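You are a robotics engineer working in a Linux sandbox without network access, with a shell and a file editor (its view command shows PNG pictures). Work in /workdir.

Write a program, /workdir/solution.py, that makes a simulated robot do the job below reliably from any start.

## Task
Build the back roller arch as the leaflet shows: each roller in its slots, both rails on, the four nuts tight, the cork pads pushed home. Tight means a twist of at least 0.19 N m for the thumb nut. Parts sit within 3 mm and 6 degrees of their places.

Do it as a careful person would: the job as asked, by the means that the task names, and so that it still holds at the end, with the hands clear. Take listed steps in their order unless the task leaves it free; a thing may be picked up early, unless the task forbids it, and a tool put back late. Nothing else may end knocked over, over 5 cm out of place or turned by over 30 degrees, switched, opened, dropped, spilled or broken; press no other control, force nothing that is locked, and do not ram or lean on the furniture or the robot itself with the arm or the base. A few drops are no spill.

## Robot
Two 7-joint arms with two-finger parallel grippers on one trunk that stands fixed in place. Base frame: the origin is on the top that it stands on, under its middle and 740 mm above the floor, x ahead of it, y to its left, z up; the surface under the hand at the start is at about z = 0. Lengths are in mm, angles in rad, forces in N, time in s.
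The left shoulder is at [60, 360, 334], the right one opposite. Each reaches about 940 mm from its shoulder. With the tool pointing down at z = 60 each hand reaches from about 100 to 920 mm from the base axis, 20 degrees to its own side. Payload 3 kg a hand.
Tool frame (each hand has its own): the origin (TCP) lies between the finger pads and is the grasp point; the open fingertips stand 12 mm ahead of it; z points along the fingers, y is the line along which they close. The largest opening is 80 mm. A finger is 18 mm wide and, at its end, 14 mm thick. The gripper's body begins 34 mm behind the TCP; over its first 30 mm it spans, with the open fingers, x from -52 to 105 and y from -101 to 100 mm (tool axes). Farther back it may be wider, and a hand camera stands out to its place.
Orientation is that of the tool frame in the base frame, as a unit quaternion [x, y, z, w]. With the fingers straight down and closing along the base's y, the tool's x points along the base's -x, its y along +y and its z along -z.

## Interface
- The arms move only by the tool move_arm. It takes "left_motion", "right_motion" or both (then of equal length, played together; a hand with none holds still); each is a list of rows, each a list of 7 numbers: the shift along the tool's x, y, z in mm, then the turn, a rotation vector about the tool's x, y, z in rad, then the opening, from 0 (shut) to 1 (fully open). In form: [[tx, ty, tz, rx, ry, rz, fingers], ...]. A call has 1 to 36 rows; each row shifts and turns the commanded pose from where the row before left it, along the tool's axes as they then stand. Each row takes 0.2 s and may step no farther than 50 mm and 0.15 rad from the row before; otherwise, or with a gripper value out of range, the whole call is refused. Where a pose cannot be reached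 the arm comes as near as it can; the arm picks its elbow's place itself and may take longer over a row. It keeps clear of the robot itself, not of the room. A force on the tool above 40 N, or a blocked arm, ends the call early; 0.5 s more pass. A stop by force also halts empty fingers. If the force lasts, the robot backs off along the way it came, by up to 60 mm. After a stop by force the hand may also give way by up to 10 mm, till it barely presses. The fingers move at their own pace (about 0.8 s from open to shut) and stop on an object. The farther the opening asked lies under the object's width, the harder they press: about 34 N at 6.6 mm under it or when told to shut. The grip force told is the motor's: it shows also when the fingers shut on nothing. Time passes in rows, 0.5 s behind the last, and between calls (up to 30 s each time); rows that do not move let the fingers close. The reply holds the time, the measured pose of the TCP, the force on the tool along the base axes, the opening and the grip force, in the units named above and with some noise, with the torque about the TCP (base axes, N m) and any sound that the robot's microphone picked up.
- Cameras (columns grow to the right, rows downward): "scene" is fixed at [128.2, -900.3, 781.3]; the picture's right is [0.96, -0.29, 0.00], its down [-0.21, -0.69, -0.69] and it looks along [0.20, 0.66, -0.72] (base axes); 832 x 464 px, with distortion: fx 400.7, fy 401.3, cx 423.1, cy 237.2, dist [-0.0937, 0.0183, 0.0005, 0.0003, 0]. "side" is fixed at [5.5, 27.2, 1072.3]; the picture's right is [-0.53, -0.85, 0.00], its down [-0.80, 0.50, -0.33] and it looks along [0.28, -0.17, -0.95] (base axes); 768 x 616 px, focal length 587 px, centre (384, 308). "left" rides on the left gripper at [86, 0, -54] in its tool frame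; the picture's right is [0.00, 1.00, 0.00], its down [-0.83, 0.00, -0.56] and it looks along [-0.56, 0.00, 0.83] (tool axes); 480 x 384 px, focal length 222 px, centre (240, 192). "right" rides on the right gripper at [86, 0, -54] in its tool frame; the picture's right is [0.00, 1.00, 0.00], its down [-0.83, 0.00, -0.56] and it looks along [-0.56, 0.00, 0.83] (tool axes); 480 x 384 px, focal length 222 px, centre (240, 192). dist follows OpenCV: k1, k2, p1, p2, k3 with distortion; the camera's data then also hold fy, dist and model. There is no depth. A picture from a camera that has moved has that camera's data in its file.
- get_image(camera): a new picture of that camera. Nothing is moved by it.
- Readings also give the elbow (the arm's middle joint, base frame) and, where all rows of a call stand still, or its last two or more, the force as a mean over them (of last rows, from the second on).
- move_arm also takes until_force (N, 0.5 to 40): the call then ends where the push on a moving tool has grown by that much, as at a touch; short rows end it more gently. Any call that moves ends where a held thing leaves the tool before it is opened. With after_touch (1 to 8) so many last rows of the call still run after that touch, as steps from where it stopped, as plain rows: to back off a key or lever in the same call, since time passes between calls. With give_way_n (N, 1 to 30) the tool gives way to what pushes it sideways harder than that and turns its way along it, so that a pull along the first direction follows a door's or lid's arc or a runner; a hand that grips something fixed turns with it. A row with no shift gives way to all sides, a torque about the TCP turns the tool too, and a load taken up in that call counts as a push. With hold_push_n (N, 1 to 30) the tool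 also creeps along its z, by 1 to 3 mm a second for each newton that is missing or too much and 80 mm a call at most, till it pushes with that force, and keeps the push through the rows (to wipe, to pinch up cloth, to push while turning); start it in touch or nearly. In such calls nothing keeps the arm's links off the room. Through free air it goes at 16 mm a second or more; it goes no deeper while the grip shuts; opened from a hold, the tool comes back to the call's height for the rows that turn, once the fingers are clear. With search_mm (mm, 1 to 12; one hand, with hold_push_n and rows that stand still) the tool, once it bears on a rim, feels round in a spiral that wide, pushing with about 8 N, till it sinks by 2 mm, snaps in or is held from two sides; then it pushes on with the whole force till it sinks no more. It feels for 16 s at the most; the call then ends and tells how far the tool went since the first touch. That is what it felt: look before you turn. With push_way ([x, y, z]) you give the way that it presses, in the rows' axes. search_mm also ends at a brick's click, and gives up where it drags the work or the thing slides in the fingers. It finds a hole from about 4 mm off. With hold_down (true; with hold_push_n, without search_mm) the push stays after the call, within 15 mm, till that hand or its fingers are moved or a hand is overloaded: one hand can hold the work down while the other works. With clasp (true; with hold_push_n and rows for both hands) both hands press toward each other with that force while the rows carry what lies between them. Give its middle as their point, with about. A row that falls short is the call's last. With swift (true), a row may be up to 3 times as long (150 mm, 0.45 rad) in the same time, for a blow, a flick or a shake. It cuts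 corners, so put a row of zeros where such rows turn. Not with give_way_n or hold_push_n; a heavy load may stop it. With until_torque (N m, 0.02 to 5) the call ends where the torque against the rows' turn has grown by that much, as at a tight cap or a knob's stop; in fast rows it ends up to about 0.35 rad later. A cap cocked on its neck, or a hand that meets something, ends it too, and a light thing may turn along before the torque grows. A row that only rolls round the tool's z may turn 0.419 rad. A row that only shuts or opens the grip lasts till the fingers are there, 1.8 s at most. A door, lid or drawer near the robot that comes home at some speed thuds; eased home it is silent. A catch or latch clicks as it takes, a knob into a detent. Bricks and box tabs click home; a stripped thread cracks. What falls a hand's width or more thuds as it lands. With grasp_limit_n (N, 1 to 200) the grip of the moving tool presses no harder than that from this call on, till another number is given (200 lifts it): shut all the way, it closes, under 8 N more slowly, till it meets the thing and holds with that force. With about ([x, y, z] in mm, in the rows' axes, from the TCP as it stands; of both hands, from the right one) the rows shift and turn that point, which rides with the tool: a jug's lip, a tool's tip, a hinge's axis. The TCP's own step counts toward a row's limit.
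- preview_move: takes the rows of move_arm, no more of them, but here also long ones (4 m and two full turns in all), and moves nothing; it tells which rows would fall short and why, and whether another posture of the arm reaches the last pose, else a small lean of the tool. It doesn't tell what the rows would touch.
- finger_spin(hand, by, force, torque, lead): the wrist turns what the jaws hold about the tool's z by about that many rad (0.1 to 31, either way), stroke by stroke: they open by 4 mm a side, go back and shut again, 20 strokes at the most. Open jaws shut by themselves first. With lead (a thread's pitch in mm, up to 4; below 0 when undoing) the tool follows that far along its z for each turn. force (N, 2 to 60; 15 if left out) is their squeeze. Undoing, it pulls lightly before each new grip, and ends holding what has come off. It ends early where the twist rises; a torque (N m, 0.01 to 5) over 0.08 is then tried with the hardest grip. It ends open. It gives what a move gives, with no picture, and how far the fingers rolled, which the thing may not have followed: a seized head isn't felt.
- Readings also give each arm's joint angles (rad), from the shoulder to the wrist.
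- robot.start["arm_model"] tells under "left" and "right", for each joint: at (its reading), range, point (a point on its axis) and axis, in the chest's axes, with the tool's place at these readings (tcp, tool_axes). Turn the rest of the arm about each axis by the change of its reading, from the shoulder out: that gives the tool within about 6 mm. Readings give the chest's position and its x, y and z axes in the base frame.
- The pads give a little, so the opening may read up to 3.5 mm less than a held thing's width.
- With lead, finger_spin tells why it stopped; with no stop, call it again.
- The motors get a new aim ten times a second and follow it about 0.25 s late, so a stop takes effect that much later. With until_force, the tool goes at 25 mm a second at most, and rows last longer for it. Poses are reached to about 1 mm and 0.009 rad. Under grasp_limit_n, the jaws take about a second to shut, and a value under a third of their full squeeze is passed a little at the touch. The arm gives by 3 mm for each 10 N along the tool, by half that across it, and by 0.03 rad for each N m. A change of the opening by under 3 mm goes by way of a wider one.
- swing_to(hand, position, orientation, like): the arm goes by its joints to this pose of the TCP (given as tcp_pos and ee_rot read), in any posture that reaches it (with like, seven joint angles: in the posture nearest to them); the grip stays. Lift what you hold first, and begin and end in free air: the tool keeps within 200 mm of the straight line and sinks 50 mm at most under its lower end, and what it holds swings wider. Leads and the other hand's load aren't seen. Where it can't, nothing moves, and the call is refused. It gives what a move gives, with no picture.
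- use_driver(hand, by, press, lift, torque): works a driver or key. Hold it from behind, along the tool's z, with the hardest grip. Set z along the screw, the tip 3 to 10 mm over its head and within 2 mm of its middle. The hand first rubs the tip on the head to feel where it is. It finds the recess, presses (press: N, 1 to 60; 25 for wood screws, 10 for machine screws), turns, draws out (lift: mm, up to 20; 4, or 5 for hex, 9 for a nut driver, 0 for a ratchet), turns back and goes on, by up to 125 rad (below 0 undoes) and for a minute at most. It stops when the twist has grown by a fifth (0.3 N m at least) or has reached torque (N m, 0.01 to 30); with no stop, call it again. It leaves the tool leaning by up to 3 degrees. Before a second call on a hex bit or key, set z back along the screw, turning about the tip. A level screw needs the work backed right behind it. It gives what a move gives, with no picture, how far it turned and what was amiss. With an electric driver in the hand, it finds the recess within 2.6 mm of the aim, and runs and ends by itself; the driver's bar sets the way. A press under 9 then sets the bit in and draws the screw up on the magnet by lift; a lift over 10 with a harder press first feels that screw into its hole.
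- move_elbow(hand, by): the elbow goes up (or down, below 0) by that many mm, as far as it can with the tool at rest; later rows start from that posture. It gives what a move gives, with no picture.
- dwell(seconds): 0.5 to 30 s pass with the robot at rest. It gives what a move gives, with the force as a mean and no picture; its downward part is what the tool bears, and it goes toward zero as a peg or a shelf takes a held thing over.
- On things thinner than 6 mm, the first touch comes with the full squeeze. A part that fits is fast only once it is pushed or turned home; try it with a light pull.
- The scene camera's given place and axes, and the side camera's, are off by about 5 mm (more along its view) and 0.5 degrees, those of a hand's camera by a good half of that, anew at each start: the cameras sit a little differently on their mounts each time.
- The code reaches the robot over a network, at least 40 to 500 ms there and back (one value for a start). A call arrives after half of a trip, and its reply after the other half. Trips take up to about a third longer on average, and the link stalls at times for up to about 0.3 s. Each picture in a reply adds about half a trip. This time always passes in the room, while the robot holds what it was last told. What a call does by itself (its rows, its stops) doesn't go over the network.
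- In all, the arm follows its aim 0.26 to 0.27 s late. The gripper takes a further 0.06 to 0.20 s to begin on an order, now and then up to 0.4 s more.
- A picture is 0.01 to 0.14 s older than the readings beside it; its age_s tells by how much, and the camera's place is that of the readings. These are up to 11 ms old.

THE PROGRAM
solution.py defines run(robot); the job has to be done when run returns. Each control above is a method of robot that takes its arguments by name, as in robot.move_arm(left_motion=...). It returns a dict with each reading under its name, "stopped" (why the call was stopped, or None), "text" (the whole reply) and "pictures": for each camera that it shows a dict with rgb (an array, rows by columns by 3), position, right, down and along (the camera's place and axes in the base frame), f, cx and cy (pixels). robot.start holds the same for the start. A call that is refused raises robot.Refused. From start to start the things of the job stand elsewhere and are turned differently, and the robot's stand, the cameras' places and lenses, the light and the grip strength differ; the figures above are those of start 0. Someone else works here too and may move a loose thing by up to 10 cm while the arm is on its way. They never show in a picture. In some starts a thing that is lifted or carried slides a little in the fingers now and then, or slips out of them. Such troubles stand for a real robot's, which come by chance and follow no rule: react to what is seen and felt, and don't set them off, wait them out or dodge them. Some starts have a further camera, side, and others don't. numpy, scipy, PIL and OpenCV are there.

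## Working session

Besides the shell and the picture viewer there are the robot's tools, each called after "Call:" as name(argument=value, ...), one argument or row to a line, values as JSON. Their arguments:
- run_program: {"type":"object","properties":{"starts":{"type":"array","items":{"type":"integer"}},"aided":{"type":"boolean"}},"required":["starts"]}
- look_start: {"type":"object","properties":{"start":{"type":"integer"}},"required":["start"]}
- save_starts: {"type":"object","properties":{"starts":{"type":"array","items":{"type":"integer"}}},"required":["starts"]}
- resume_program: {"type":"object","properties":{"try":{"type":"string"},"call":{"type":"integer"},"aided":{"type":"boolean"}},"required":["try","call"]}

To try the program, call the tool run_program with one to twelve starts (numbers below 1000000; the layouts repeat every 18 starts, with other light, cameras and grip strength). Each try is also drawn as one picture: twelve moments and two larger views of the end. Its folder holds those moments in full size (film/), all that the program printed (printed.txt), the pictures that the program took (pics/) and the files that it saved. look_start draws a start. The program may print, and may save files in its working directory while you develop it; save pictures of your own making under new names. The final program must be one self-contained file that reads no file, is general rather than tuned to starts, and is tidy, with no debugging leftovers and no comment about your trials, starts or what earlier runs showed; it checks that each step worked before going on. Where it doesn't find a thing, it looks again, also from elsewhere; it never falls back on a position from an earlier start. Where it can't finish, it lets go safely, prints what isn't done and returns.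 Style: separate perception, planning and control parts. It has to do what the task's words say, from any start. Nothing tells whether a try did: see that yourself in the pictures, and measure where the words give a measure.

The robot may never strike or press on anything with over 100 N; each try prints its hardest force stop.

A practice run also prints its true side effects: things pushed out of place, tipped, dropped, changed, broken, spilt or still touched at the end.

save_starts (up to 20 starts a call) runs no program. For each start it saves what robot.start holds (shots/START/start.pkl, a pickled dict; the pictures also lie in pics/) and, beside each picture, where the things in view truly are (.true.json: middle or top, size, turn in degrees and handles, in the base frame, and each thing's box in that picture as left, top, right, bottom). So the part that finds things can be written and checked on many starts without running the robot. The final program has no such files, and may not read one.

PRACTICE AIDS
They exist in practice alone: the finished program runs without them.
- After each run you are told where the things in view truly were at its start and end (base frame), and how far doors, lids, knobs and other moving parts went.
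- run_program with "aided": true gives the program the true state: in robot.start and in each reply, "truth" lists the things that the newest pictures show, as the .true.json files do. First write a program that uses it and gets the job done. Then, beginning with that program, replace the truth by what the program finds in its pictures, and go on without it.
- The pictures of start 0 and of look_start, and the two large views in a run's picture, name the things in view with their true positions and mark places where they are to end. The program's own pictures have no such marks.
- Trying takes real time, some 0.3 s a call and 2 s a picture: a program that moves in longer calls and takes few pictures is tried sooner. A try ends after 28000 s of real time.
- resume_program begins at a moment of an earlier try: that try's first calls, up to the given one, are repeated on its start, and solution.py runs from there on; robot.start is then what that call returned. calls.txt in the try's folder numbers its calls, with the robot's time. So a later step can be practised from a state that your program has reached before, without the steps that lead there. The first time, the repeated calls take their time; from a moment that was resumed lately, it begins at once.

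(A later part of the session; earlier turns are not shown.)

View /workdir/tmp/m.png

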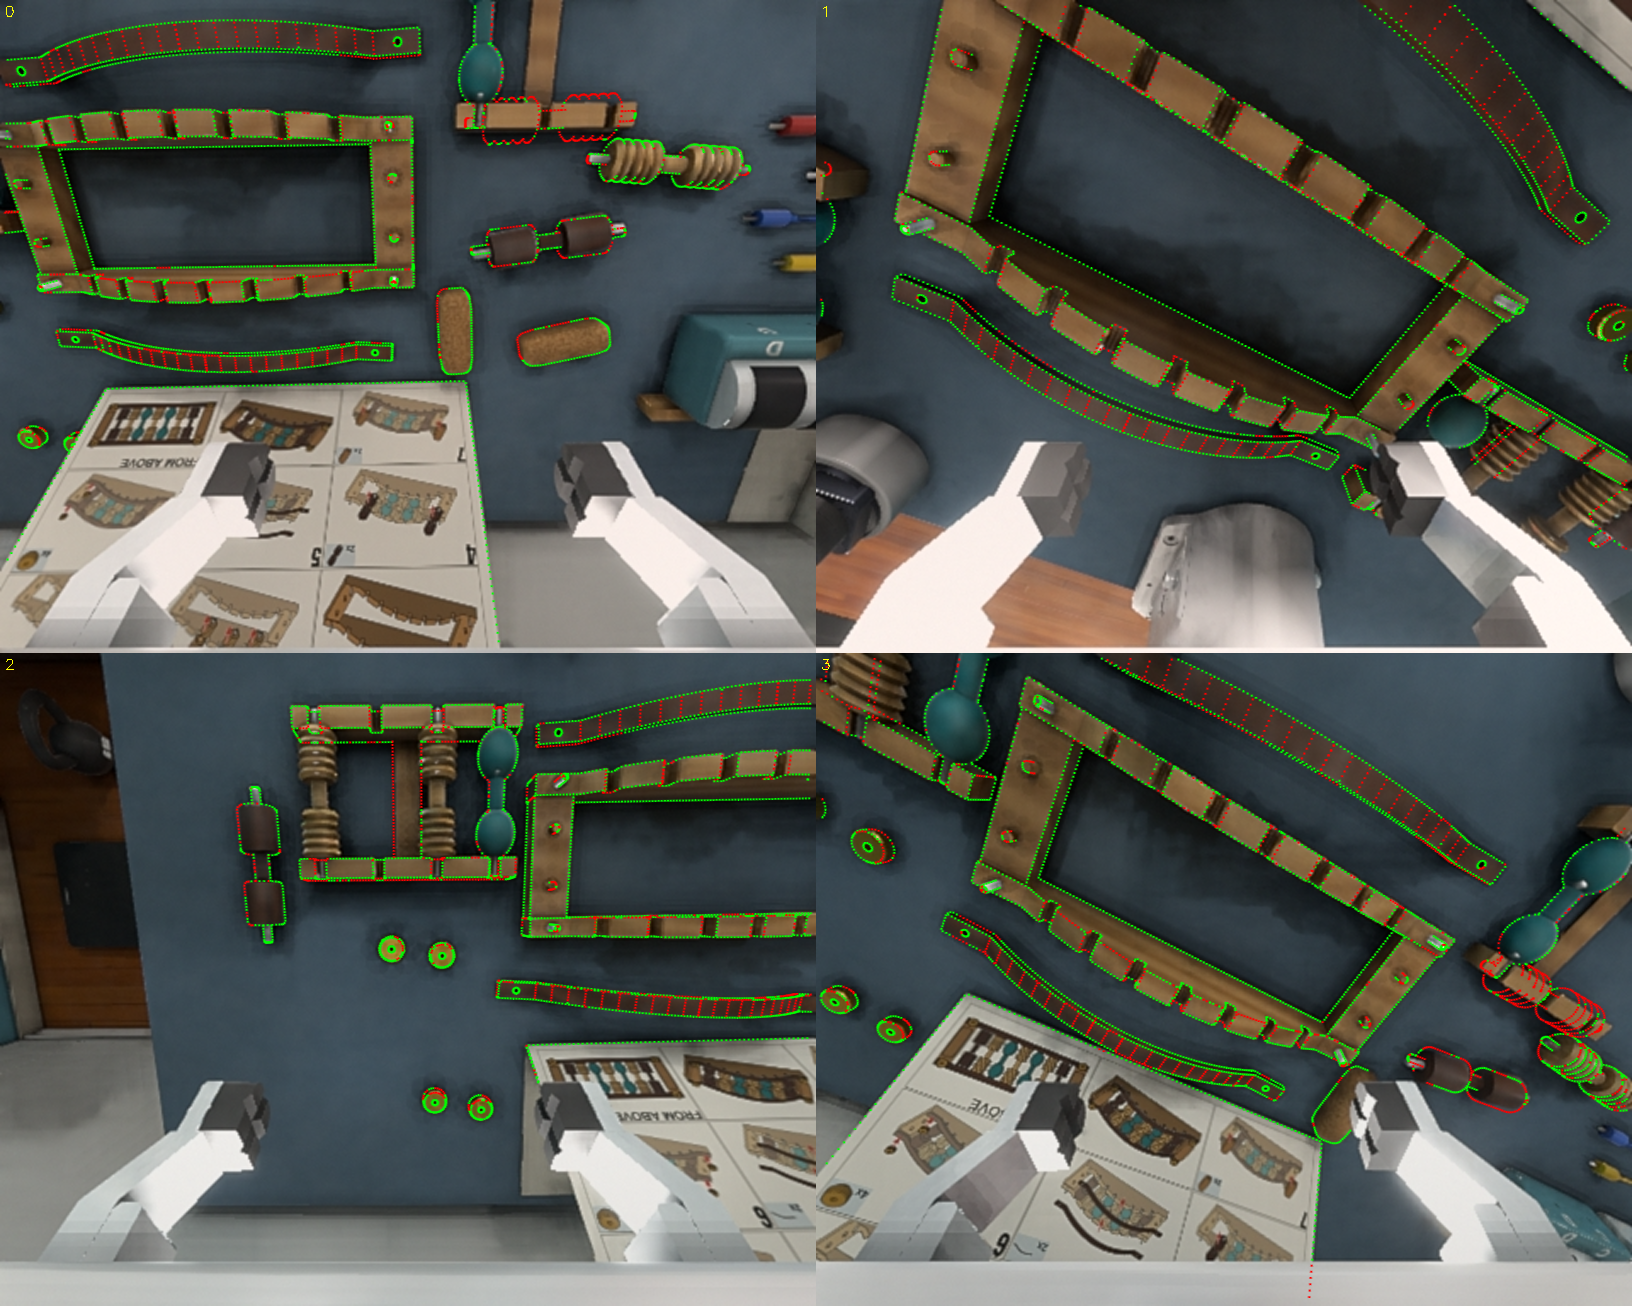

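```bash
cd /workdir && ls . src dev runs | head -150 && cat build.sh && wc -l src/*.py dev/*.py
```

```text
.:
build.sh
dev
pics
runs
shots
solution.py
src
start0
tmp

dev:
base0.py
base1.py
fit0.py
fitframe.py
kin0.py
lib.py
survey_run.py
t1.py
t10.py
t11.py
t2.py
t3.py
t4.py
t5.py
t6.py
t7.py
t8.py
t9.py
trace.py

runs:
002_start0
003_start0
004_start0
005_start0
006_start0
007_start0
008_start0
009_start1
009_start11
010_start18
010_start20
010_start21
010_start22
010_start23
010_start24
010_start25
010_start26
011_start27
011_start28
011_start30
011_start31
011_start32
011_start33
011_start34
011_start35

src:
00_head.py
10_geometry.py
20_parts.py
30_robot.py
40_perception.py
50_planning.py
60_control.py
#!/bin/bash
# usage: build.sh [final | extra files...]
cd /workdir
if [ "$1" = final ]; then cat src/*.py | grep -v '# dev$' | sed 's/Refused as refusal:/Refused:/' > solution.py
else cat src/*.py "$@" dev/trace.py > solution.py; fi
python3 -m py_compile solution.py && wc -l solution.py; rm -rf __pycache__
   23 src/00_head.py
  172 src/10_geometry.py
  126 src/20_parts.py
  115 src/30_robot.py
  338 src/40_perception.py
  162 src/50_planning.py
   94 src/60_control.py
   46 dev/base0.py
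   60 dev/base1.py
  135 dev/fit0.py
   28 dev/fitframe.py
   84 dev/kin0.py
   60 dev/lib.py
   34 dev/survey_run.py
   18 dev/t1.py
   36 dev/t10.py
   12 dev/t11.py
   39 dev/t2.py
   27 dev/t3.py
   22 dev/t4.py
   10 dev/t5.py
   18 dev/t6.py
   27 dev/t7.py
   11 dev/t8.py
    8 dev/t9.py
   41 dev/trace.py
 1746 total
```

```bash
cd /workdir && cat src/00_head.py src/10_geometry.py src/20_parts.py
```

```text
"""Builds the back roller arch as its leaflet shows: rollers, rails, thumb nuts, cork pads.

The parts of this file, each using only those before it:
  Geometry    poses and shapes
  Models      the things of the job and the robot's own body
  Perception  finds and measures the things in the hand cameras' pictures
  Planning    chooses grips, postures, paths and viewpoints
  Control     drives the arms and the grippers
  The job     runs the steps in order and checks each of them

Lengths are in mm. Angles are in degrees, except for joint angles and rotation vectors.
"""
import heapq
import itertools
from collections import namedtuple
from functools import cached_property, lru_cache

import cv2
import numpy as np
from scipy import ndimage
from scipy.spatial import ConvexHull, cKDTree
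from scipy.spatial.transform import Rotation


# ======================================================================================
# Geometry
# ======================================================================================

def unit(v):
    v = np.asarray(v, float)
    return v / np.maximum(np.linalg.norm(v, axis=-1, keepdims=True), 1e-12)


def length(v):
    return np.linalg.norm(v, axis=-1)


def dot(a, b):
    return np.sum(a * b, axis=-1)


def pose(position=(0, 0, 0), rotation=np.eye(3)):
    out = np.eye(4)
    out[:3, 3], out[:3, :3] = position, rotation
    return out


def shift(x=0.0, y=0.0, z=0.0):
    return pose((x, y, z))


def turn(x=0.0, y=0.0, z=0.0):
    return pose(rotation=Rotation.from_rotvec((x, y, z), degrees=True).as_matrix())


def inverse(place):
    return pose(-place[:3, :3].T @ place[:3, 3], place[:3, :3].T)


def apply(place, points):
    return np.asarray(points, float) @ place[:3, :3].T + place[:3, 3]


def rotation_between(a, b):
    """The rotation vector, in the axes of pose a, that turns it into pose b."""
    return Rotation.from_matrix(a[:3, :3].T @ b[:3, :3]).as_rotvec()


def difference(a, b):
    """The distance and the angle between two poses."""
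    return length(b[:3, 3] - a[:3, 3]), np.degrees(length(rotation_between(a, b)))


def between(a, b, share):
    rotation = Rotation.from_rotvec(share * rotation_between(a, b)).as_matrix()
    return pose(a[:3, 3] + share * (b[:3, 3] - a[:3, 3]), a[:3, :3] @ rotation)


def angle(u, v):
    return np.degrees(np.arccos(np.clip(dot(unit(u), unit(v)), -1, 1)))


def thinned(points, spacing):
    """Indices of the first point in each cell of a grid."""
    cells = np.floor(points / spacing).astype(np.int64) + 2 ** 15
    return np.sort(np.unique(cells @ (2 ** 16) ** np.arange(points.shape[1]), return_index=True)[1])


def spread_out(points, count):
    """So many of the points, as far from each other as can be."""
    chosen, distances = [0], np.full(len(points), np.inf)
    while len(chosen) < min(count, len(points)):
        distances = np.minimum(distances, length(points - points[chosen[-1]]))
        chosen.append(np.argmax(distances))
    return points[chosen]


def box(xs, ys, zs):
    return np.array(list(itertools.product(xs, ys, zs)), float)


def prism(outline, ys):
    """An outline in x and z, drawn out along y."""
    return np.array([(x, y, z) for x, z in outline for y in ys], float)


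def lathe(profile, sides=24):
    """A profile of (z, radius), turned about the z axis."""
    angles = np.arange(sides) * 2 * np.pi / sides
    return np.array([(r * np.cos(a), r * np.sin(a), z) for z, r in profile for a in angles])


def mirrored(pieces, axis):
    return pieces + [piece * np.where(np.arange(3) == axis, -1, 1) for piece in pieces]


UP = np.array([0.0, 0.0, 1.0])
DOWN = turn(y=180)
FAR = 30.0
Edges = namedtuple('Edges', 'points tangents normals_a normals_b')
Skin = namedtuple('Skin', 'points normals')


class Shape:
    """A rigid shape: the union of convex pieces, each given by its corners."""

    def __init__(self, pieces, spacing=3.0):
        self.pieces, self.spacing = pieces, spacing
        self.hulls = [ConvexHull(piece) for piece in pieces]
        self.planes = [np.unique(hull.equations.round(5), axis=0) for hull in self.hulls]
        self.corners = np.vstack(pieces)
        self.centres = np.array([(piece.min(0) + piece.max(0)) / 2 for piece in pieces])
        self.radii = np.array([length(p - c).max() for p, c in zip(pieces, self.centres)])

    def gaps(self, points):
        """How far at least each point lies outside the shape; negative inside."""
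        return np.min([(planes[:, :3] @ points.T + planes[:, 3:]).max(0) for planes in self.planes], axis=0)

    def hides(self, points, eye, grown=-0.1):
        """Which points the shape hides from the eye."""
        hidden = np.zeros(len(points), bool)
        rays = eye - points
        offsets = eye - self.centres
        along = np.clip(unit(rays) @ offsets.T, 0, length(rays)[:, None])
        near = dot(offsets, offsets) + along * (along - 2 * unit(rays) @ offsets.T) < (self.radii + grown) ** 2
        for piece in np.flatnonzero(near.any(0)):
            planes, some = self.planes[piece], np.flatnonzero(near[:, piece] & ~hidden)
            heights = points[some] @ planes[:, :3].T + planes[:, 3] - grown
            slopes = rays[some] @ planes[:, :3].T + 1e-9
            crossings = -heights / slopes
            hidden[some] = (np.where(slopes < 0, crossings, 0).max(1, initial=0)
                            < np.where(slopes > 0, crossings, 1).min(1, initial=1))
        return hidden

    def _exposed(self, points, normals):
        """Which surface points aren't buried in another piece."""
        return self.gaps(points + 0.1 * normals) > 0

    @cached_property
    def edges(self):
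        """Points along all edges, with the normals of the two faces that meet there."""
        rows = []
        for hull in self.hulls:
            normals = hull.equations[:, :3]
            for face, corner in zip(*np.nonzero(hull.neighbors > np.arange(len(normals))[:, None])):
                other = hull.neighbors[face, corner]
                if normals[face] @ normals[other] < 0.99999:
                    a, b = hull.points[np.delete(hull.simplices[face], corner)]
                    count, tangent = max(1, round(length(b - a) / self.spacing)), unit(b - a)
                    rows += [(a + (b - a) * (i + 0.5) / count, tangent, normals[face], normals[other])
                             for i in range(count)]
        points, tangents, normals_a, normals_b = np.array(rows).transpose(1, 0, 2)
        keep = self._exposed(points, normals_a - 0.01 * normals_b) & self._exposed(points, normals_b - 0.01 * normals_a)
        return Edges(points[keep], tangents[keep], normals_a[keep], normals_b[keep])

    @cached_property
    def skin(self):
        """Evenly spread points of the surface, with their normals."""
        random, points, normals = np.random.default_rng(0), [], []
        for hull in self.hulls:
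            corners = hull.points[hull.simplices]
            areas = length(np.cross(corners[:, 1] - corners[:, 0], corners[:, 2] - corners[:, 0]))
            faces = random.choice(len(areas), int(2 * areas.sum() / self.spacing ** 2) + 1, p=areas / areas.sum())
            points.append(np.einsum('nc,ncx->nx', random.dirichlet(np.ones(3), len(faces)), corners[faces]))
            normals.append(hull.equations[faces, :3])
        points, normals = np.vstack(points), np.vstack(normals)
        keep = np.flatnonzero(self._exposed(points, normals))
        keep = keep[thinned(points[keep], self.spacing)]
        return Skin(points[keep], normals[keep])

    @cached_property
    def cloud(self):
        """Points that stand for the shape as an obstacle."""
        return np.vstack([self.edges.points[thinned(self.edges.points, 2)], self.skin.points])


# ======================================================================================
# Models: the things of the job
# ======================================================================================

Rest = namedtuple('Rest', 'pose period')


class Kind(Shape):
    """One sort of thing, with x along its length.

    Its rests are the ways in which it can lie, each with the turn after which it looks the same again.
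    """

    def __init__(self, name, colour, pieces, rests=(Rest(np.eye(4), 180),), spin_axis=None, spacing=3.0):
        super().__init__(pieces, spacing)
        self.name, self.colour, self.rests, self.spin_axis = name, colour, rests, spin_axis
        self.middle = (self.corners.min(0) + self.corners.max(0)) / 2
        self.radius = length(self.corners - self.middle).max()


class Body:
    """A thing where it is believed to be."""

    def __init__(self, kind, place):
        self.kind, self.pose = kind, place

    @property
    def middle(self):
        return apply(self.pose, self.kind.middle)

    @property
    def cloud(self):
        return apply(self.pose, self.kind.cloud)

    def gaps(self, points):
        return self.kind.gaps(apply(inverse(self.pose), points))

    def hides(self, points, eye, grown=-0.1):
        local = inverse(self.pose)
        return self.kind.hides(apply(local, points), apply(local, eye), grown)


SLOT_PITCH, ARCH_END, PLATE_END_TOP, BAR_TOP, STUD_TOP = 40, 145, 30, 26, 50
STUD_X, STUD_Y, PEG_X, RAIL_THICKNESS, NUT_HEIGHT = 166, 66, 167, 7, 15


def arch(x):
    """How high the arch rises over its flat ends."""
    return 45 * max(0.0, 1 - (x / ARCH_END) ** 2)


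def frame_pieces():
    def top(x):
        return PLATE_END_TOP - 0.3 + arch(x)

    plate, foot, slot = (57, 75), 2.3, 4.4
    quarter = [box((ARCH_END, 185), plate, (foot, top(185))),
               lathe([(29, 3), (STUD_TOP - 1.5, 3), (STUD_TOP, 2)], 16) + (STUD_X, STUD_Y, 0),
               lathe([(25, 3.5), (36, 3.5), (37, 2.5)], 16) + (PEG_X, 26, 0)]
    for a, b in ((k * SLOT_PITCH + slot, (k + 1) * SLOT_PITCH - slot) for k in range(4)):
        outline = [(a, foot), (a, top(a) - 3), (a + 1.7, top(a + 1.7))]
        if b < ARCH_END:
            outline += [((a + b) / 2, top((a + b) / 2)), (b - 1.7, top(b - 1.7)), (b, top(b) - 3), (b, foot)]
        else:
            outline += [(ARCH_END, top(ARCH_END)), (ARCH_END, foot)]
        quarter.append(prism(outline, plate))
    slots = [box((x - slot, x + slot), plate, (foot, top(x) - 10.7)) for x in SLOT_PITCH * np.arange(-3, 4)]
    bar = box((148, 184.6), (-57, 57), (4.3, BAR_TOP))
    return mirrored(mirrored(quarter, 0) + slots, 1) + mirrored([bar], 0)


def rail_pieces():
    xs = np.linspace(0, ARCH_END, 11)
    half = [prism([(x, arch(x) + z) for x in pair for z in (0, RAIL_THICKNESS + 0.2)], (-9, 9))
            for pair in zip(xs, xs[1:])]
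    end = box((ARCH_END, 185), (-9, 9), (0, RAIL_THICKNESS))
    return mirrored(half + [end, hole(RAIL_THICKNESS) + (STUD_X, 0, 0)], 0)


def hole(z):
    """A disc that barely stands out of a face and so gives the rim of a screw hole as an edge."""
    return lathe([(z - 1, 3.3), (z + 0.05, 3.3)], 16)


def roller_pieces(drum_profiles):
    profiles = drum_profiles + [[(50, 4), (73, 4), (74, 3)], [(-1, 7), (20, 7)]]
    return mirrored([lathe(profile)[:, [2, 0, 1]] for profile in profiles], 0)


def pad_pieces():
    angles = np.linspace(0, np.pi, 13)
    across, high = np.sign(np.cos(angles)) * np.abs(np.cos(angles)) ** 0.6, np.abs(np.sin(angles)) ** 0.6
    corners = []
    for x, half_width, top in ((29, 17.1, 28.3), (40, 15.5, 27.7), (44, 12.8, 25.2), (45.8, 10.4, 21)):
        section = list(zip(half_width * across, 14.4 + (top - 14.4) * high)) + [(half_width, 0), (-half_width, 0)]
        corners += [(side * x, y, z) for y, z in section for side in (1, -1)]
    return [np.array(corners)]


def rack_pieces(slots):
    middles = (np.arange(slots) - (slots - 1) / 2) * 56
    cuts = [middles[0] - 20, *(middles[:, None] + (-5.5, 5.5)).ravel(), middles[-1] + 20]
    bar = [box(cuts[i:i + 2], (57, 75), (0, 20 if i % 2 else 30)) for i in range(len(cuts) - 1)]
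    return mirrored(bar, 1) + [box((-14, 14), (-57, 57), (0, 5))]


def roller_kind(name, colour, drum_profiles):
    return Kind(name, colour, roller_pieces(drum_profiles), (Rest(shift(z=18), 180),), spin_axis=0)


FRAME = Kind('frame', 'wood', frame_pieces())
RIDGED = roller_kind('ridged roller', 'wood', [[(x - 4.21, 14.8), (x - 0.7, 18), (x + 0.7, 18), (x + 4.21, 14.8)]
                                               for x in 35 + 8.42 * np.arange(-2, 3)])
BALL = roller_kind('ball roller', 'teal', [[(35 + 22.9 * np.cos(a), 18.1 * np.sin(a))
                                            for a in np.linspace(0.2, np.pi - 0.2, 14)]])
SMOOTH = roller_kind('smooth roller', 'walnut', [[(14, 16), (16, 18.1), (54, 18.1), (56, 16)]])
ROLLERS = (RIDGED, BALL, SMOOTH)
RAIL = Kind('rail', 'walnut', rail_pieces(), (Rest(np.eye(4), 180), Rest(shift(y=26, z=9) @ turn(x=90), 360)))
NUT = Kind('thumb nut', 'brass', [lathe([(5.5, 12.9), (13.5, 12.9), (NUT_HEIGHT, 12)], 32),
                                  lathe([(0, 7), (6, 7)], 16), hole(NUT_HEIGHT)],
           (Rest(np.eye(4), 1), Rest(shift(z=NUT_HEIGHT) @ turn(x=180), 1)), spin_axis=2)
PAD = Kind('cork pad', 'wood', pad_pieces(), (Rest(np.eye(4), 180), Rest(shift(y=14, z=17) @ turn(x=90), 360)))
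RACKS = (Kind('long rack', 'wood', rack_pieces(4)), Kind('short rack', 'wood', rack_pieces(3)))
LEAFLET = Kind('leaflet', 'paper', [apply(shift(z=5) @ turn(y=30), box((0, 2), (-210, 210), (0, 294)))], spacing=5.0)
```

```bash
cd /workdir && cat src/30_robot.py src/40_perception.py
```

```text
# ======================================================================================
# Models: the robot
# ======================================================================================

SIDES = ('left', 'right')
FINGERTIP, WIDEST = 12.3, 80.0
CAMERA_MOUNT = pose((86, 0, -53.7), [[0, -0.8274, -0.5616], [1, 0, 0], [0, -0.5616, 0.8274]])
POLE = np.array([(0, 0, 15, 52), (0, 0, 60, 45), (35, 0, 90, 32), (65, 0, 90, 28), (-50, 0, 90, 35)]
                + [(22 - 0.18 * z, 0, z, 24) for z in range(125, 1000, 35)], float)


@lru_cache(maxsize=None)
def hand_shape(opening, fingers_only=False):
    """The gripper in the tool frame: two fingers, palm, camera bracket, camera and wrist."""
    inner = opening / 2
    finger = np.vstack([box((-9, 9), (inner, inner + 14), (FINGERTIP,)),
                        box((-10.5, 10.5), (inner, inner + 28), (-24, -34))])
    palm = np.vstack([box((-18, 18), (-98, 98), (-34,)), box((-23, 23), (-101, 101), (-40,)),
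                      box((-32, 32), (-40, 40), (-90, -120)), box((-22, 22), (-103, 103), (-120,))])
    body = [palm, box((-52, 0), (-18, 18), (-43, -85)), box((0, 105), (-22, 22), (-36, -95))]
    return Shape(mirrored([finger], 1) + ([] if fingers_only else body))


class Arm:
    """Kinematics and bulk of one arm, in the joint angles that the robot reads."""
    UPPER, OFFSET, FORE, WRIST, HAND = 316.0, 82.5, 384.0, 88.0, 207.0
    ZERO = np.array([0, 0, 0, 0, 0, np.pi, np.pi])
    LINKS = [(0, 0, 0), (0, 0, -90), (0, UPPER, 90), (OFFSET, 0, 90), (-OFFSET, FORE, -90), (0, 0, 90),
             (WRIST, HAND, 90)]
    # Balls (x, y, z, radius) that fill the base, from the shoulder, and each link, in its own frame.
    BASE = [(0, 0, -320, 76), (-40, 35, -320, 58), (-40, -35, -320, 58), (-85, 45, -320, 58), (-85, -45, -320, 58), (0, 0, -270, 70), (0, 0, -215, 62),
            (0, 0, -170, 60)]
    BALLS = [[(0, -75, 0, 58), (0, -30, 0, 60), (0, -25, -70, 55), (0, 0, -120, 60)],
             [(0, 0, 30, 58), (0, 0, 75, 58), (0, -70, 25, 55), (0, -120, 0, 58), (0, -170, 0, 58)],
             [(0, 0, -100, 58), (20, 10, -55, 55), (80, 60, 0, 54), (80, 20, 0, 54)],
             [(0, 0, 20, 54), (0, 0, 60, 54), (-65, 55, 10, 55), (-82, 100, 0, 56)],
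             [(0, 0, -240, 55), (0, 15, -200, 50), (0, 55, -160, 38), (0, 78, -115, 32), (0, 85, -70, 34),
              (0, 80, 0, 50), (0, 35, 0, 50)],
             [(0, 0, 5, 50), (45, 10, 0, 46), (88, 35, 0, 48), (88, -10, 0, 48)],
             [(0, 0, -175, 46), (0, 0, -135, 46), (0, -60, -125, 30)]]
    HAND_BALLS = [(0, y, z, 32) for y in (-75, -25, 25, 75) for z in (-55, -95)] + [
        (45, 0, -70, 25), (86, 0, -60, 28), (0, 25, -10, 25), (0, -25, -10, 25)]

    def __init__(self, model, chest):
        self.shoulder = np.round(chest) + model['point'][0]
        self.low, self.high = np.array(model['range'], float).T
        mirror = np.sign(model['axis'][0][2])
        self.sign = np.array([mirror, 1, mirror, -1, mirror, -1, mirror])
        self.base = np.array(self.BASE, float) + (*self.shoulder, 0)
        balls = self.BALLS + [self.HAND_BALLS]
        self.part_of_ball = np.repeat(np.arange(8), [len(some) for some in balls])
        self.local_balls = np.vstack(balls).astype(float)
        for link in range(7):
            self.local_balls[self.part_of_ball == link, 1 + link % 2] *= mirror

    def frames(self, joints):
        """Poses of the seven links, (..., 7, 4, 4); the last one is the tool's."""
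        angles = np.asarray(joints, float) * self.sign + self.ZERO
        out = np.empty(angles.shape + (4, 4))
        frame = pose(self.shoulder)
        for i, (a, d, twist) in enumerate(self.LINKS):
            c, s = np.cos(angles[..., i]), np.sin(angles[..., i])
            ct, st = np.cos(np.radians(twist)), np.sin(np.radians(twist))
            step = np.zeros(c.shape + (4, 4))
            step[..., 0, 0], step[..., 0, 1] = c, -s
            step[..., 1, 0], step[..., 1, 1] = s * ct, c * ct
            step[..., 2, 0], step[..., 2, 1] = s * st, c * st
            step[..., :, 2], step[..., :, 3] = (0, -st, ct, 0), (a, -st * d, ct * d, 1)
            frame = frame @ step
            out[..., i, :, :] = frame
        return out

    def tool(self, joints):
        return self.frames(joints)[..., 6, :, :]

    def balls(self, joints):
        """The balls of the moving links and of the hand in the base frame, (..., count, 4)."""
        frames = self.frames(joints)[..., np.minimum(self.part_of_ball, 6), :, :]
        out = np.einsum('...nij,nj->...ni', frames[..., :3], self.local_balls[:, :3]) + frames[..., 3]
        out[..., 3] = self.local_balls[:, 3]
        return out

    def postures(self, tool, step=0.03):
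        """All postures that put the tool at this pose, sampled along the last joint."""
        last = np.tile(np.arange(self.low[6], self.high[6], step) * self.sign[6] + self.ZERO[6], 2)
        branch = np.repeat([1, -1], len(last) // 2)
        x7, y7, z7 = tool[:3, :3].T
        x6, y6 = np.cos(last)[:, None] * x7 - np.sin(last)[:, None] * y7, -z7
        wrist = tool[:3, 3] - self.HAND * z7 - self.WRIST * x6 - self.shoulder
        span, out = length(wrist), unit(wrist)
        upper, fore = np.hypot(self.UPPER, self.OFFSET), np.hypot(self.FORE, self.OFFSET)
        upper_skew, fore_skew = np.arctan2(self.OFFSET, self.UPPER), np.arctan2(self.OFFSET, self.FORE)
        with np.errstate(invalid='ignore'):
            at_elbow = np.arccos((upper ** 2 + fore ** 2 - span ** 2) / (2 * upper * fore))
            at_wrist = np.arccos((fore ** 2 + span ** 2 - upper ** 2) / (2 * fore * span)) + fore_skew
            a, b = dot(out, x6), dot(out, y6)
            q6 = np.arctan2(a, b) + branch * np.arccos(np.cos(at_wrist) / np.hypot(a, b))
        q4 = at_elbow - np.pi - upper_skew - fore_skew
        z5 = np.sin(q6)[:, None] * x6 + np.cos(q6)[:, None] * y6
        x5 = np.cos(q6)[:, None] * x6 - np.sin(q6)[:, None] * y6
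        x4 = -unit(out - dot(out, z5)[:, None] * z5)
        q5 = np.arctan2(-dot(x5, np.cross(x4, z5)), dot(x5, x4))
        z3 = np.sin(q4)[:, None] * x4 + np.cos(q4)[:, None] * z5
        x3 = np.cos(q4)[:, None] * x4 - np.sin(q4)[:, None] * z5
        found = []
        for lean in (1, -1):
            q1 = np.arctan2(lean * z3[:, 1], lean * z3[:, 0])
            q2 = lean * np.arccos(np.clip(z3[:, 2], -1, 1))
            z2 = np.stack([-np.sin(q1), np.cos(q1), 0 * q1], axis=1)
            q3 = np.arctan2(dot(x3, z2), dot(x3, np.cross(z2, z3)))
            found.append(np.stack([q1, q2, q3, q4, q5, q6 % (2 * np.pi), last], axis=1))
        joints = (np.vstack(found) - self.ZERO) * self.sign
        return joints[np.all((joints >= self.low) & (joints <= self.high), axis=1)]


# ======================================================================================
# Perception: pictures
# ======================================================================================

# Each material is a streak in the plane of log(red / green) and log(blue / green), counted from the table's colour.
COLOURS = {'table': ((-0.04, 0.03), (0.07, -0.05)), 'paper': ((0.18, -0.12), (0.26, -0.22)),
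           'walnut': ((0.32, -0.16), (0.58, -0.39)), 'wood': ((0.33, -0.35), (0.55, -0.75)),
           'brass': ((0.18, -0.33), (0.42, -1.2)), 'teal': ((-0.18, -0.08), (-1.0, -0.08))}


def chroma(image):
    logs = np.log(cv2.GaussianBlur(image, (0, 0), 0.7) + 10)
    return np.dstack([logs[..., 0] - logs[..., 1], logs[..., 2] - logs[..., 1]])


class Camera:
    """What is known of one hand camera: how it sits on the hand and which tint it gives the table."""

    def __init__(self):
        self.mount, self.tints = CAMERA_MOUNT, []

    def learn_tint(self, image):
        tints = chroma(image)[::4, ::4].reshape(-1, 2)
        bluish = tints[(tints[:, 1] - tints[:, 0] > 0.12) & (tints[:, 0] > -0.45)]
        if len(bluish) > len(tints) / 10:
            self.tints.append(np.median(bluish, axis=0))

    @property
    def tint(self):
        return np.median(self.tints or [(-0.2, 0.13)], axis=0).astype(np.float32)


class View:
    """One picture of a hand camera, with the pose it was taken from and the robot's own parts in it."""

    def __init__(self, camera, picture, position, gap, robot_balls):
        axes = np.column_stack([picture['right'], picture['down'], picture['along']])
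        self.tool = pose(position, Rotation.from_matrix(axes @ CAMERA_MOUNT[:3, :3].T).as_matrix())
        self.camera, self.image, self.robot_balls = camera, picture['rgb'].astype(np.float32), robot_balls
        self.focal, self.centre = picture['f'], np.array([picture['cx'], picture['cy']]) - 0.5
        self.hand = Body(hand_shape(round(gap), fingers_only=True), self.tool)
        camera.learn_tint(self.image)

    @property
    def pose(self):
        return self.tool @ self.camera.mount

    @property
    def eye(self):
        return self.pose[:3, 3]

    def project(self, points):
        local = apply(inverse(self.pose), points)
        return local[:, :2] / np.maximum(local[:, 2:], 0.1) * self.focal + self.centre

    def from_plane(self, origin, cell):
        """The homography from the cells (column along y, row along x) of a level grid to pixels."""
        lens = np.array([[self.focal, 0, self.centre[0]], [0, self.focal, self.centre[1]], [0, 0, 1]])
        return lens @ inverse(self.pose)[:3] @ np.column_stack([(0, cell, 0, 0), (cell, 0, 0, 0), (*origin, 1)])

    @cached_property
    def colours(self):
        """For each material, how likely each pixel shows it."""
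        tints, weights = chroma(self.image) - self.camera.tint, {}
        for name, ends in COLOURS.items():
            start, end = np.float32(ends)
            along = np.clip((tints - start) @ (end - start) / dot(end - start, end - start), 0, 1)
            off = tints - start - along[..., None] * (end - start)
            weights[name] = 1 / (1 + (off[..., 0] ** 2 + off[..., 1] ** 2) / 0.04 ** 2) ** 3
        total = sum(weights.values()) + 3e-4
        return {name: weight / total for name, weight in weights.items()}

    def paint(self, cover, pieces):
        """Paints convex pieces into a map that tells for each pixel up to which height things are hidden."""
        cover, to_camera = cover.copy(), inverse(self.pose)
        fresh = np.full_like(cover, -FAR)
        for piece in sorted(pieces, key=lambda corners: corners[:, 2].max()):
            local = apply(to_camera, piece)
            ahead, behind = local[local[:, 2] > 5], local[local[:, 2] <= 5][:, None]
            cut = behind + (ahead - behind) * ((5 - behind[..., 2:]) / (ahead - behind)[..., 2:])
            local = np.vstack([ahead, cut.reshape(-1, 3)])
            if len(local):
                outline = np.round(local[:, :2] / local[:, 2:] * self.focal + self.centre).astype(np.int32)
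                cv2.fillConvexPoly(fresh, cv2.convexHull(outline), float(piece[:, 2].max()))
        return np.maximum(cover, cv2.dilate(fresh, np.ones((3, 3))))

    @cached_property
    def robot_cover(self):
        globe = lathe([(np.cos(a), np.sin(a)) for a in np.linspace(0.2, np.pi - 0.2, 7)], 12) * 1.05
        return self.paint(np.full(self.image.shape[:2], -FAR, np.float32),
                          [ball[:3] + ball[3] * globe for ball in self.robot_balls])

    def cover(self, bodies):
        return self.paint(self.robot_cover, [apply(body.pose, piece) for body in [self.hand, *bodies]
                                             for piece in body.kind.pieces])

    def sees(self, points, bodies):
        """Which points are in the picture and hidden neither by the robot nor by the bodies."""
        pixels = np.round(self.project(points)).astype(int)
        seen = np.all((pixels > 2) & (pixels < np.array(self.image.shape[1::-1]) - 3), axis=1)
        seen[seen] = points[seen, 2] > self.robot_cover[pixels[seen, 1], pixels[seen, 0]]
        seen[seen] = ~self.hand.hides(points[seen], self.eye, grown=0.8)
        for body in bodies:
            seen[seen] = ~body.hides(points[seen], self.eye)
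        return seen

    def edge_offsets(self, pixels, normals, reach):
        """How far along each normal the likeliest edge lies, in pixels, and how strong it is."""
        step = 0.25 if reach < 5 else 0.5
        offsets = np.arange(-reach - 2, reach + 2.01, step)
        profiles = 0
        for aside in (-0.8, 0, 0.8):
            at = (pixels + aside * normals[:, ::-1] * (1, -1))[:, None] + offsets[:, None] * normals[:, None]
            profiles += cv2.remap(self.image, np.float32(at), None, cv2.INTER_LINEAR, borderMode=cv2.BORDER_REPLICATE)
        slopes = length(ndimage.gaussian_filter1d(profiles / 3, 0.6 / step, axis=1, order=1)) / step
        before, here, after, offsets = slopes[:, :-2], slopes[:, 1:-1], slopes[:, 2:], offsets[1:-1]
        peaks = (here >= before) & (here > after) & (np.abs(offsets) <= reach)
        best = np.arange(len(pixels)), np.argmax(peaks * np.sqrt(here) * np.exp(-(offsets / reach) ** 2), axis=1)
        fine = 0.5 * (before - after)[best] / np.minimum((before + after - 2 * here)[best], -1e-6)
        return offsets[best[1]] + step * np.clip(fine, -1, 1), (peaks * here)[best]


# ======================================================================================
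# Perception: measuring a thing by its edges
# ======================================================================================

# How far a thing may be from its guess: mm along x, y, z, then degrees about them.
ON_TABLE = (30, 30, 0.02, 0.01, 0.01, 20)
LEVEL = (30, 30, 5, 0.05, 0.05, 20)
ANYHOW = (10, 10, 10, 8, 8, 8)
Match = namedtuple('Match', 'points gradients offsets weights')
Fit = namedtuple('Fit', 'body support colour spread')


def outline(body, view, others):
    """Indices of the body's edge points that show as edges in the view."""
    points, _, normals_a, normals_b = body.kind.edges
    rays = apply(inverse(body.pose), view.eye) - points
    front_a, front_b = dot(rays, normals_a) > 0, dot(rays, normals_b) > 0
    some = np.flatnonzero((front_a != front_b) | (front_a & front_b & (dot(normals_a, normals_b) < 0.6)))
    return some[view.sees(apply(body.pose, points[some]), [body, *others])]


def match_edges(body, view, some, reach):
    """For some edge points of a body: how many pixels off they are, and how that changes as they move."""
    camera = view.pose
    points = apply(body.pose, body.kind.edges.points[some])
    local = apply(inverse(camera), points)
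    tangents = body.kind.edges.tangents[some] @ (camera[:3, :3].T @ body.pose[:3, :3]).T
    flat = local[:, :2] / local[:, 2:]
    along = (tangents[:, :2] - flat * tangents[:, 2:]) * view.focal / local[:, 2:]
    normals = unit(along[:, ::-1] * (1, -1))
    offsets, strengths = view.edge_offsets(view.project(points), normals, reach)
    gradients = np.c_[normals, -dot(normals, flat)] * view.focal / local[:, 2:] @ camera[:3, :3].T
    scale = np.minimum(1, 1.5 / length(gradients))
    return Match(points, gradients * scale[:, None], offsets * scale, np.clip((strengths - 3) / 9, 0, 1))


def twist_rows(match, about):
    """How the offsets answer to a small shift and turn along the axes of a pose."""
    moments = np.cross(match.points - about[:3, 3], match.gradients) * np.pi / 180
    return np.hstack([match.gradients @ about[:3, :3], moments @ about[:3, :3]])


def twisted(twist):
    return shift(*twist[:3]) @ turn(*twist[3:])


def robust_step(rows, offsets, weights, reach, so_far, leeway):
    """The change of the unknowns that best explains the offsets, outliers aside."""
    step, stiffness = np.zeros(len(so_far)), 1 / np.square(leeway)
    for tolerance in np.linspace(reach / 1.5, max(0.3, reach / 5), 5):
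        trusted = rows.T * (weights / (1 + ((offsets - rows @ step) / tolerance) ** 2) ** 2)
        step = np.linalg.solve(trusted @ rows + np.diag(stiffness), trusted @ offsets - stiffness * so_far)
    return step


def colour_share(body, views, others):
    """How much of the body's visible surface has its colour; None if hardly any of it is in view."""
    points, normals = body.kind.skin
    some = thinned(points, body.kind.radius / 8)
    points, normals = apply(body.pose, points[some]), normals[some] @ body.pose[:3, :3].T
    shares = []
    for view in views:
        facing = points[(angle(normals, view.eye - points) < 60) & (normals[:, 2] > 0.3)]
        columns, rows = np.round(view.project(facing[view.sees(facing, [body, *others])])).astype(int).T
        shares.extend(view.colours[body.kind.colour][rows, columns])
    return np.mean(shares) if len(shares) >= 5 else None


def fit(kind, guess, views, others, leeway=ON_TABLE, axes=np.eye(3), reach=5.0):
    """Moves a thing from a guess until its edges lie on those in the pictures.

    The support is the share of its edges that were found, for the direction of movement where that is least;
    the spread is how far its farthest point could be off, in mm.
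    """
    body, so_far = Body(kind, guess), np.zeros(6)
    about = pose(body.middle, axes)
    for count, span in enumerate(np.geomspace(reach, 1.5, 4).tolist() + [1.5]):
        if count in (0, 2):
            shown = [(view, some) for view in views for some in [outline(body, view, others)] if len(some) > 4]
        if not shown:
            return Fit(Body(kind, guess), 0.0, None, np.inf)
        match = Match(*map(np.concatenate, zip(*[match_edges(body, view, some, span) for view, some in shown])))
        rows = twist_rows(match, about)
        step = robust_step(rows, match.offsets, match.weights, span, so_far, leeway)
        so_far += step
        body.pose = about @ twisted(so_far) @ inverse(about) @ guess
    found = np.minimum(1, 3 * match.weights) * np.exp(-((match.offsets - rows @ step) / 0.7) ** 2)
    per_mm = np.repeat([1, 180 / np.pi / kind.radius], 3)
    rows, free = rows * per_mm, np.array(leeway) > 1
    sure, expected = (rows.T * found) @ rows, rows.T @ rows
    support = (sure.diagonal()[free] + 0.3) / (expected.diagonal()[free] + 0.3)
    sure += np.diag(np.square(per_mm / leeway))
    if kind.spin_axis is not None:
        spin = np.r_[0, 0, 0, body.pose[:3, kind.spin_axis] @ axes]
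        sure += 100 * np.outer(spin, spin)
    return Fit(body, support.min(), colour_share(body, views, others), np.linalg.eigvalsh(sure)[0] ** -0.5)


def calibrate(frame, views, others):
    """Corrects the cameras' mounts, and the frame's pose, until all views agree on the frame."""
    cameras = list(dict.fromkeys(view.camera for view in views))
    leeway = np.r_[ON_TABLE, np.tile((3, 3, 3, 0.4, 0.4, 0.4), len(cameras))]
    so_far = np.zeros(len(leeway))
    shown = [(view, some) for view in views for some in [outline(frame, view, others)] if len(some) > 4]
    for reach in (9, 7, 5, 4, 3, 2, 1.5, 1.5):
        matches, blocks = [match_edges(frame, view, some, reach) for view, some in shown], []
        for (view, _), match in zip(shown, matches):
            blocks.append([twist_rows(match, frame.pose)]
                          + [-twist_rows(match, view.pose) * (camera is view.camera) for camera in cameras])
        match = Match(*map(np.concatenate, zip(*matches)))
        step = robust_step(np.block(blocks), match.offsets, match.weights, reach, so_far, leeway)
        so_far += step
        frame.pose = frame.pose @ twisted(step[:6])
        for camera, twist in zip(cameras, step[6:].reshape(-1, 6)):
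            camera.mount = camera.mount @ twisted(twist)


# ======================================================================================
# Perception: searching the table
# ======================================================================================

WHOLE_TABLE = ((-60, -1050), (780, 690))
CELL, LAYER = 3.0, 6.0


class Sweep:
    """Level maps of an area at any height, each pieced together from what several views show there."""

    def __init__(self, views, area, others, cell=CELL):
        self.origin, self.cell = np.array(area[0], float), cell
        self.size = ((np.array(area[1]) - self.origin) / cell).astype(int)
        self.xs, self.ys = (np.float32(start + cell * np.arange(count)) for start, count in zip(self.origin, self.size))
        self.views = [(view, view.cover(others)) for view in views]

    def warps(self, colour, z):
        """For each view: the map of a colour, the map of the hidden heights, and each cell's depth in the view."""
        for view, cover in self.views:
            maps = cv2.warpPerspective(cv2.merge([view.colours[colour], cover]), view.from_plane((*self.origin, z), self.cell),
                                       self.size[::-1], flags=cv2.INTER_LINEAR | cv2.WARP_INVERSE_MAP, borderValue=(0, 1e4))
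            a, b, c, d = np.float32(inverse(view.pose)[2])
            yield maps[..., 0], maps[..., 1], (a * self.xs + c * z + d)[:, None] + b * self.ys

    def layer(self, colour, z):
        """How surely each cell shows the colour in all views that see it."""
        total, weights = 0, 0
        for shown, cover, depth in self.warps(colour, z):
            weight = ((cover < z) & (depth > 30)) * (200 / np.maximum(depth, 200)) ** 3
            total, weights = total + weight * shown, weights + weight
        return np.float32((total + 0.004) / (weights + 0.01)) ** 2

    def guesses(self, kind, rest, count):
        """The poses at which the thing's top and its surroundings best match the maps, with their scores."""
        points, weights = template(kind, rest.pose)
        levels, border = np.round(points[:, 2] / LAYER), int(length(points[:, :2]).max() / self.cell) + 1
        layers = {level: np.pad(self.layer(kind.colour, level * LAYER), border) for level in set(levels)}
        best, best_yaw = np.full(self.size, -1, np.float32), np.zeros(self.size)
        for yaw in np.arange(0, rest.period, min(10, np.degrees(6 / kind.radius))):
            cells = np.round(apply(turn(z=yaw), points)[:, :2] / self.cell).astype(int) + border
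            score = np.zeros_like(best)
            for (i, j), level, weight in zip(cells, levels, weights):
                cv2.scaleAdd(layers[level][i:i + self.size[0], j:j + self.size[1]], weight, score, score)
            best_yaw[score > best], best = yaw, np.maximum(best, score)
        peaks = np.argwhere((best == ndimage.maximum_filter(best, 13)) & (best > 0.12))
        peaks = sorted(map(tuple, peaks), key=lambda peak: -best[peak])[:count]
        return [(best[i, j], shift(self.xs[i], self.ys[j]) @ turn(z=best_yaw[i, j]) @ rest.pose) for i, j in peaks]


def template(kind, rest):
    """Points on the top of a lying thing, with positive weights, and just beside it, with negative ones."""
    points = apply(rest, kind.cloud)
    origin = points[:, :2].min(0) - 4.5 * kind.spacing
    cells = ((points[:, :2] - origin) / kind.spacing).astype(int)
    heights = np.full(cells.max(0) + 5, -1.0)
    np.maximum.at(heights, tuple(cells.T), points[:, 2])
    filled = ndimage.binary_closing(heights >= 0)
    nearest = ndimage.distance_transform_edt(heights < 0, return_distances=False, return_indices=True)
    away = ndimage.distance_transform_edt(~filled)
    groups = []
    for region in (ndimage.binary_erosion(filled), (away > 1.1) & (away < 2.3)):
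        group = np.c_[origin + (np.argwhere(region) + 0.5) * kind.spacing, heights[tuple(nearest)][region]]
        groups.append(spread_out(group[group[:, 2] < 130], 50))
    return np.vstack(groups), np.repeat([1 / len(groups[0]), -1 / len(groups[1])], list(map(len, groups)))


def overlap(a, b):
    """Whether two bodies would take up the same room."""
    if length(a.middle - b.middle) > a.kind.radius + b.kind.radius:
        return False
    return np.mean(b.gaps(apply(a.pose, a.kind.skin.points[::5])) < -1) > 0.04


def nearest_views(views, point, count=5):
    """The nearest views that have the point well in the picture."""
    showing = [view for view in views if angle(view.pose[:3, 2], point - view.eye) < 55]
    return sorted(showing, key=lambda view: length(point - view.eye))[:count]


def quality(found):
    return found.support * min(1.0, (found.colour or 0) / 0.6)


def search(kind, views, others, count, area=WHOLE_TABLE):
    """Up to count things of a kind that the views show in an area, apart from the bodies already known."""
    sweep, fits = Sweep(views, area, others), []
    for score, guess in sweep.guesses(kind, kind.rests[0], count + 4):
        found = fit(kind, guess, nearest_views(views, guess[:3, 3]), others, LEVEL if kind in ROLLERS else ON_TABLE)
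        note('   cand', found.body, 'score', score, 'sup', found.support, 'col', found.colour, 'spr', found.spread)  # dev
        fits.append((score + quality(found), found))
    accepted = []
    for merit, found in sorted(fits, key=lambda pair: -pair[0]):
        if merit > 0.7 and not any(overlap(found.body, other) for other in [*others, *accepted]):
            accepted.append(found.body)
            found.body.merit = merit, found  # dev
    return accepted[:count]
```

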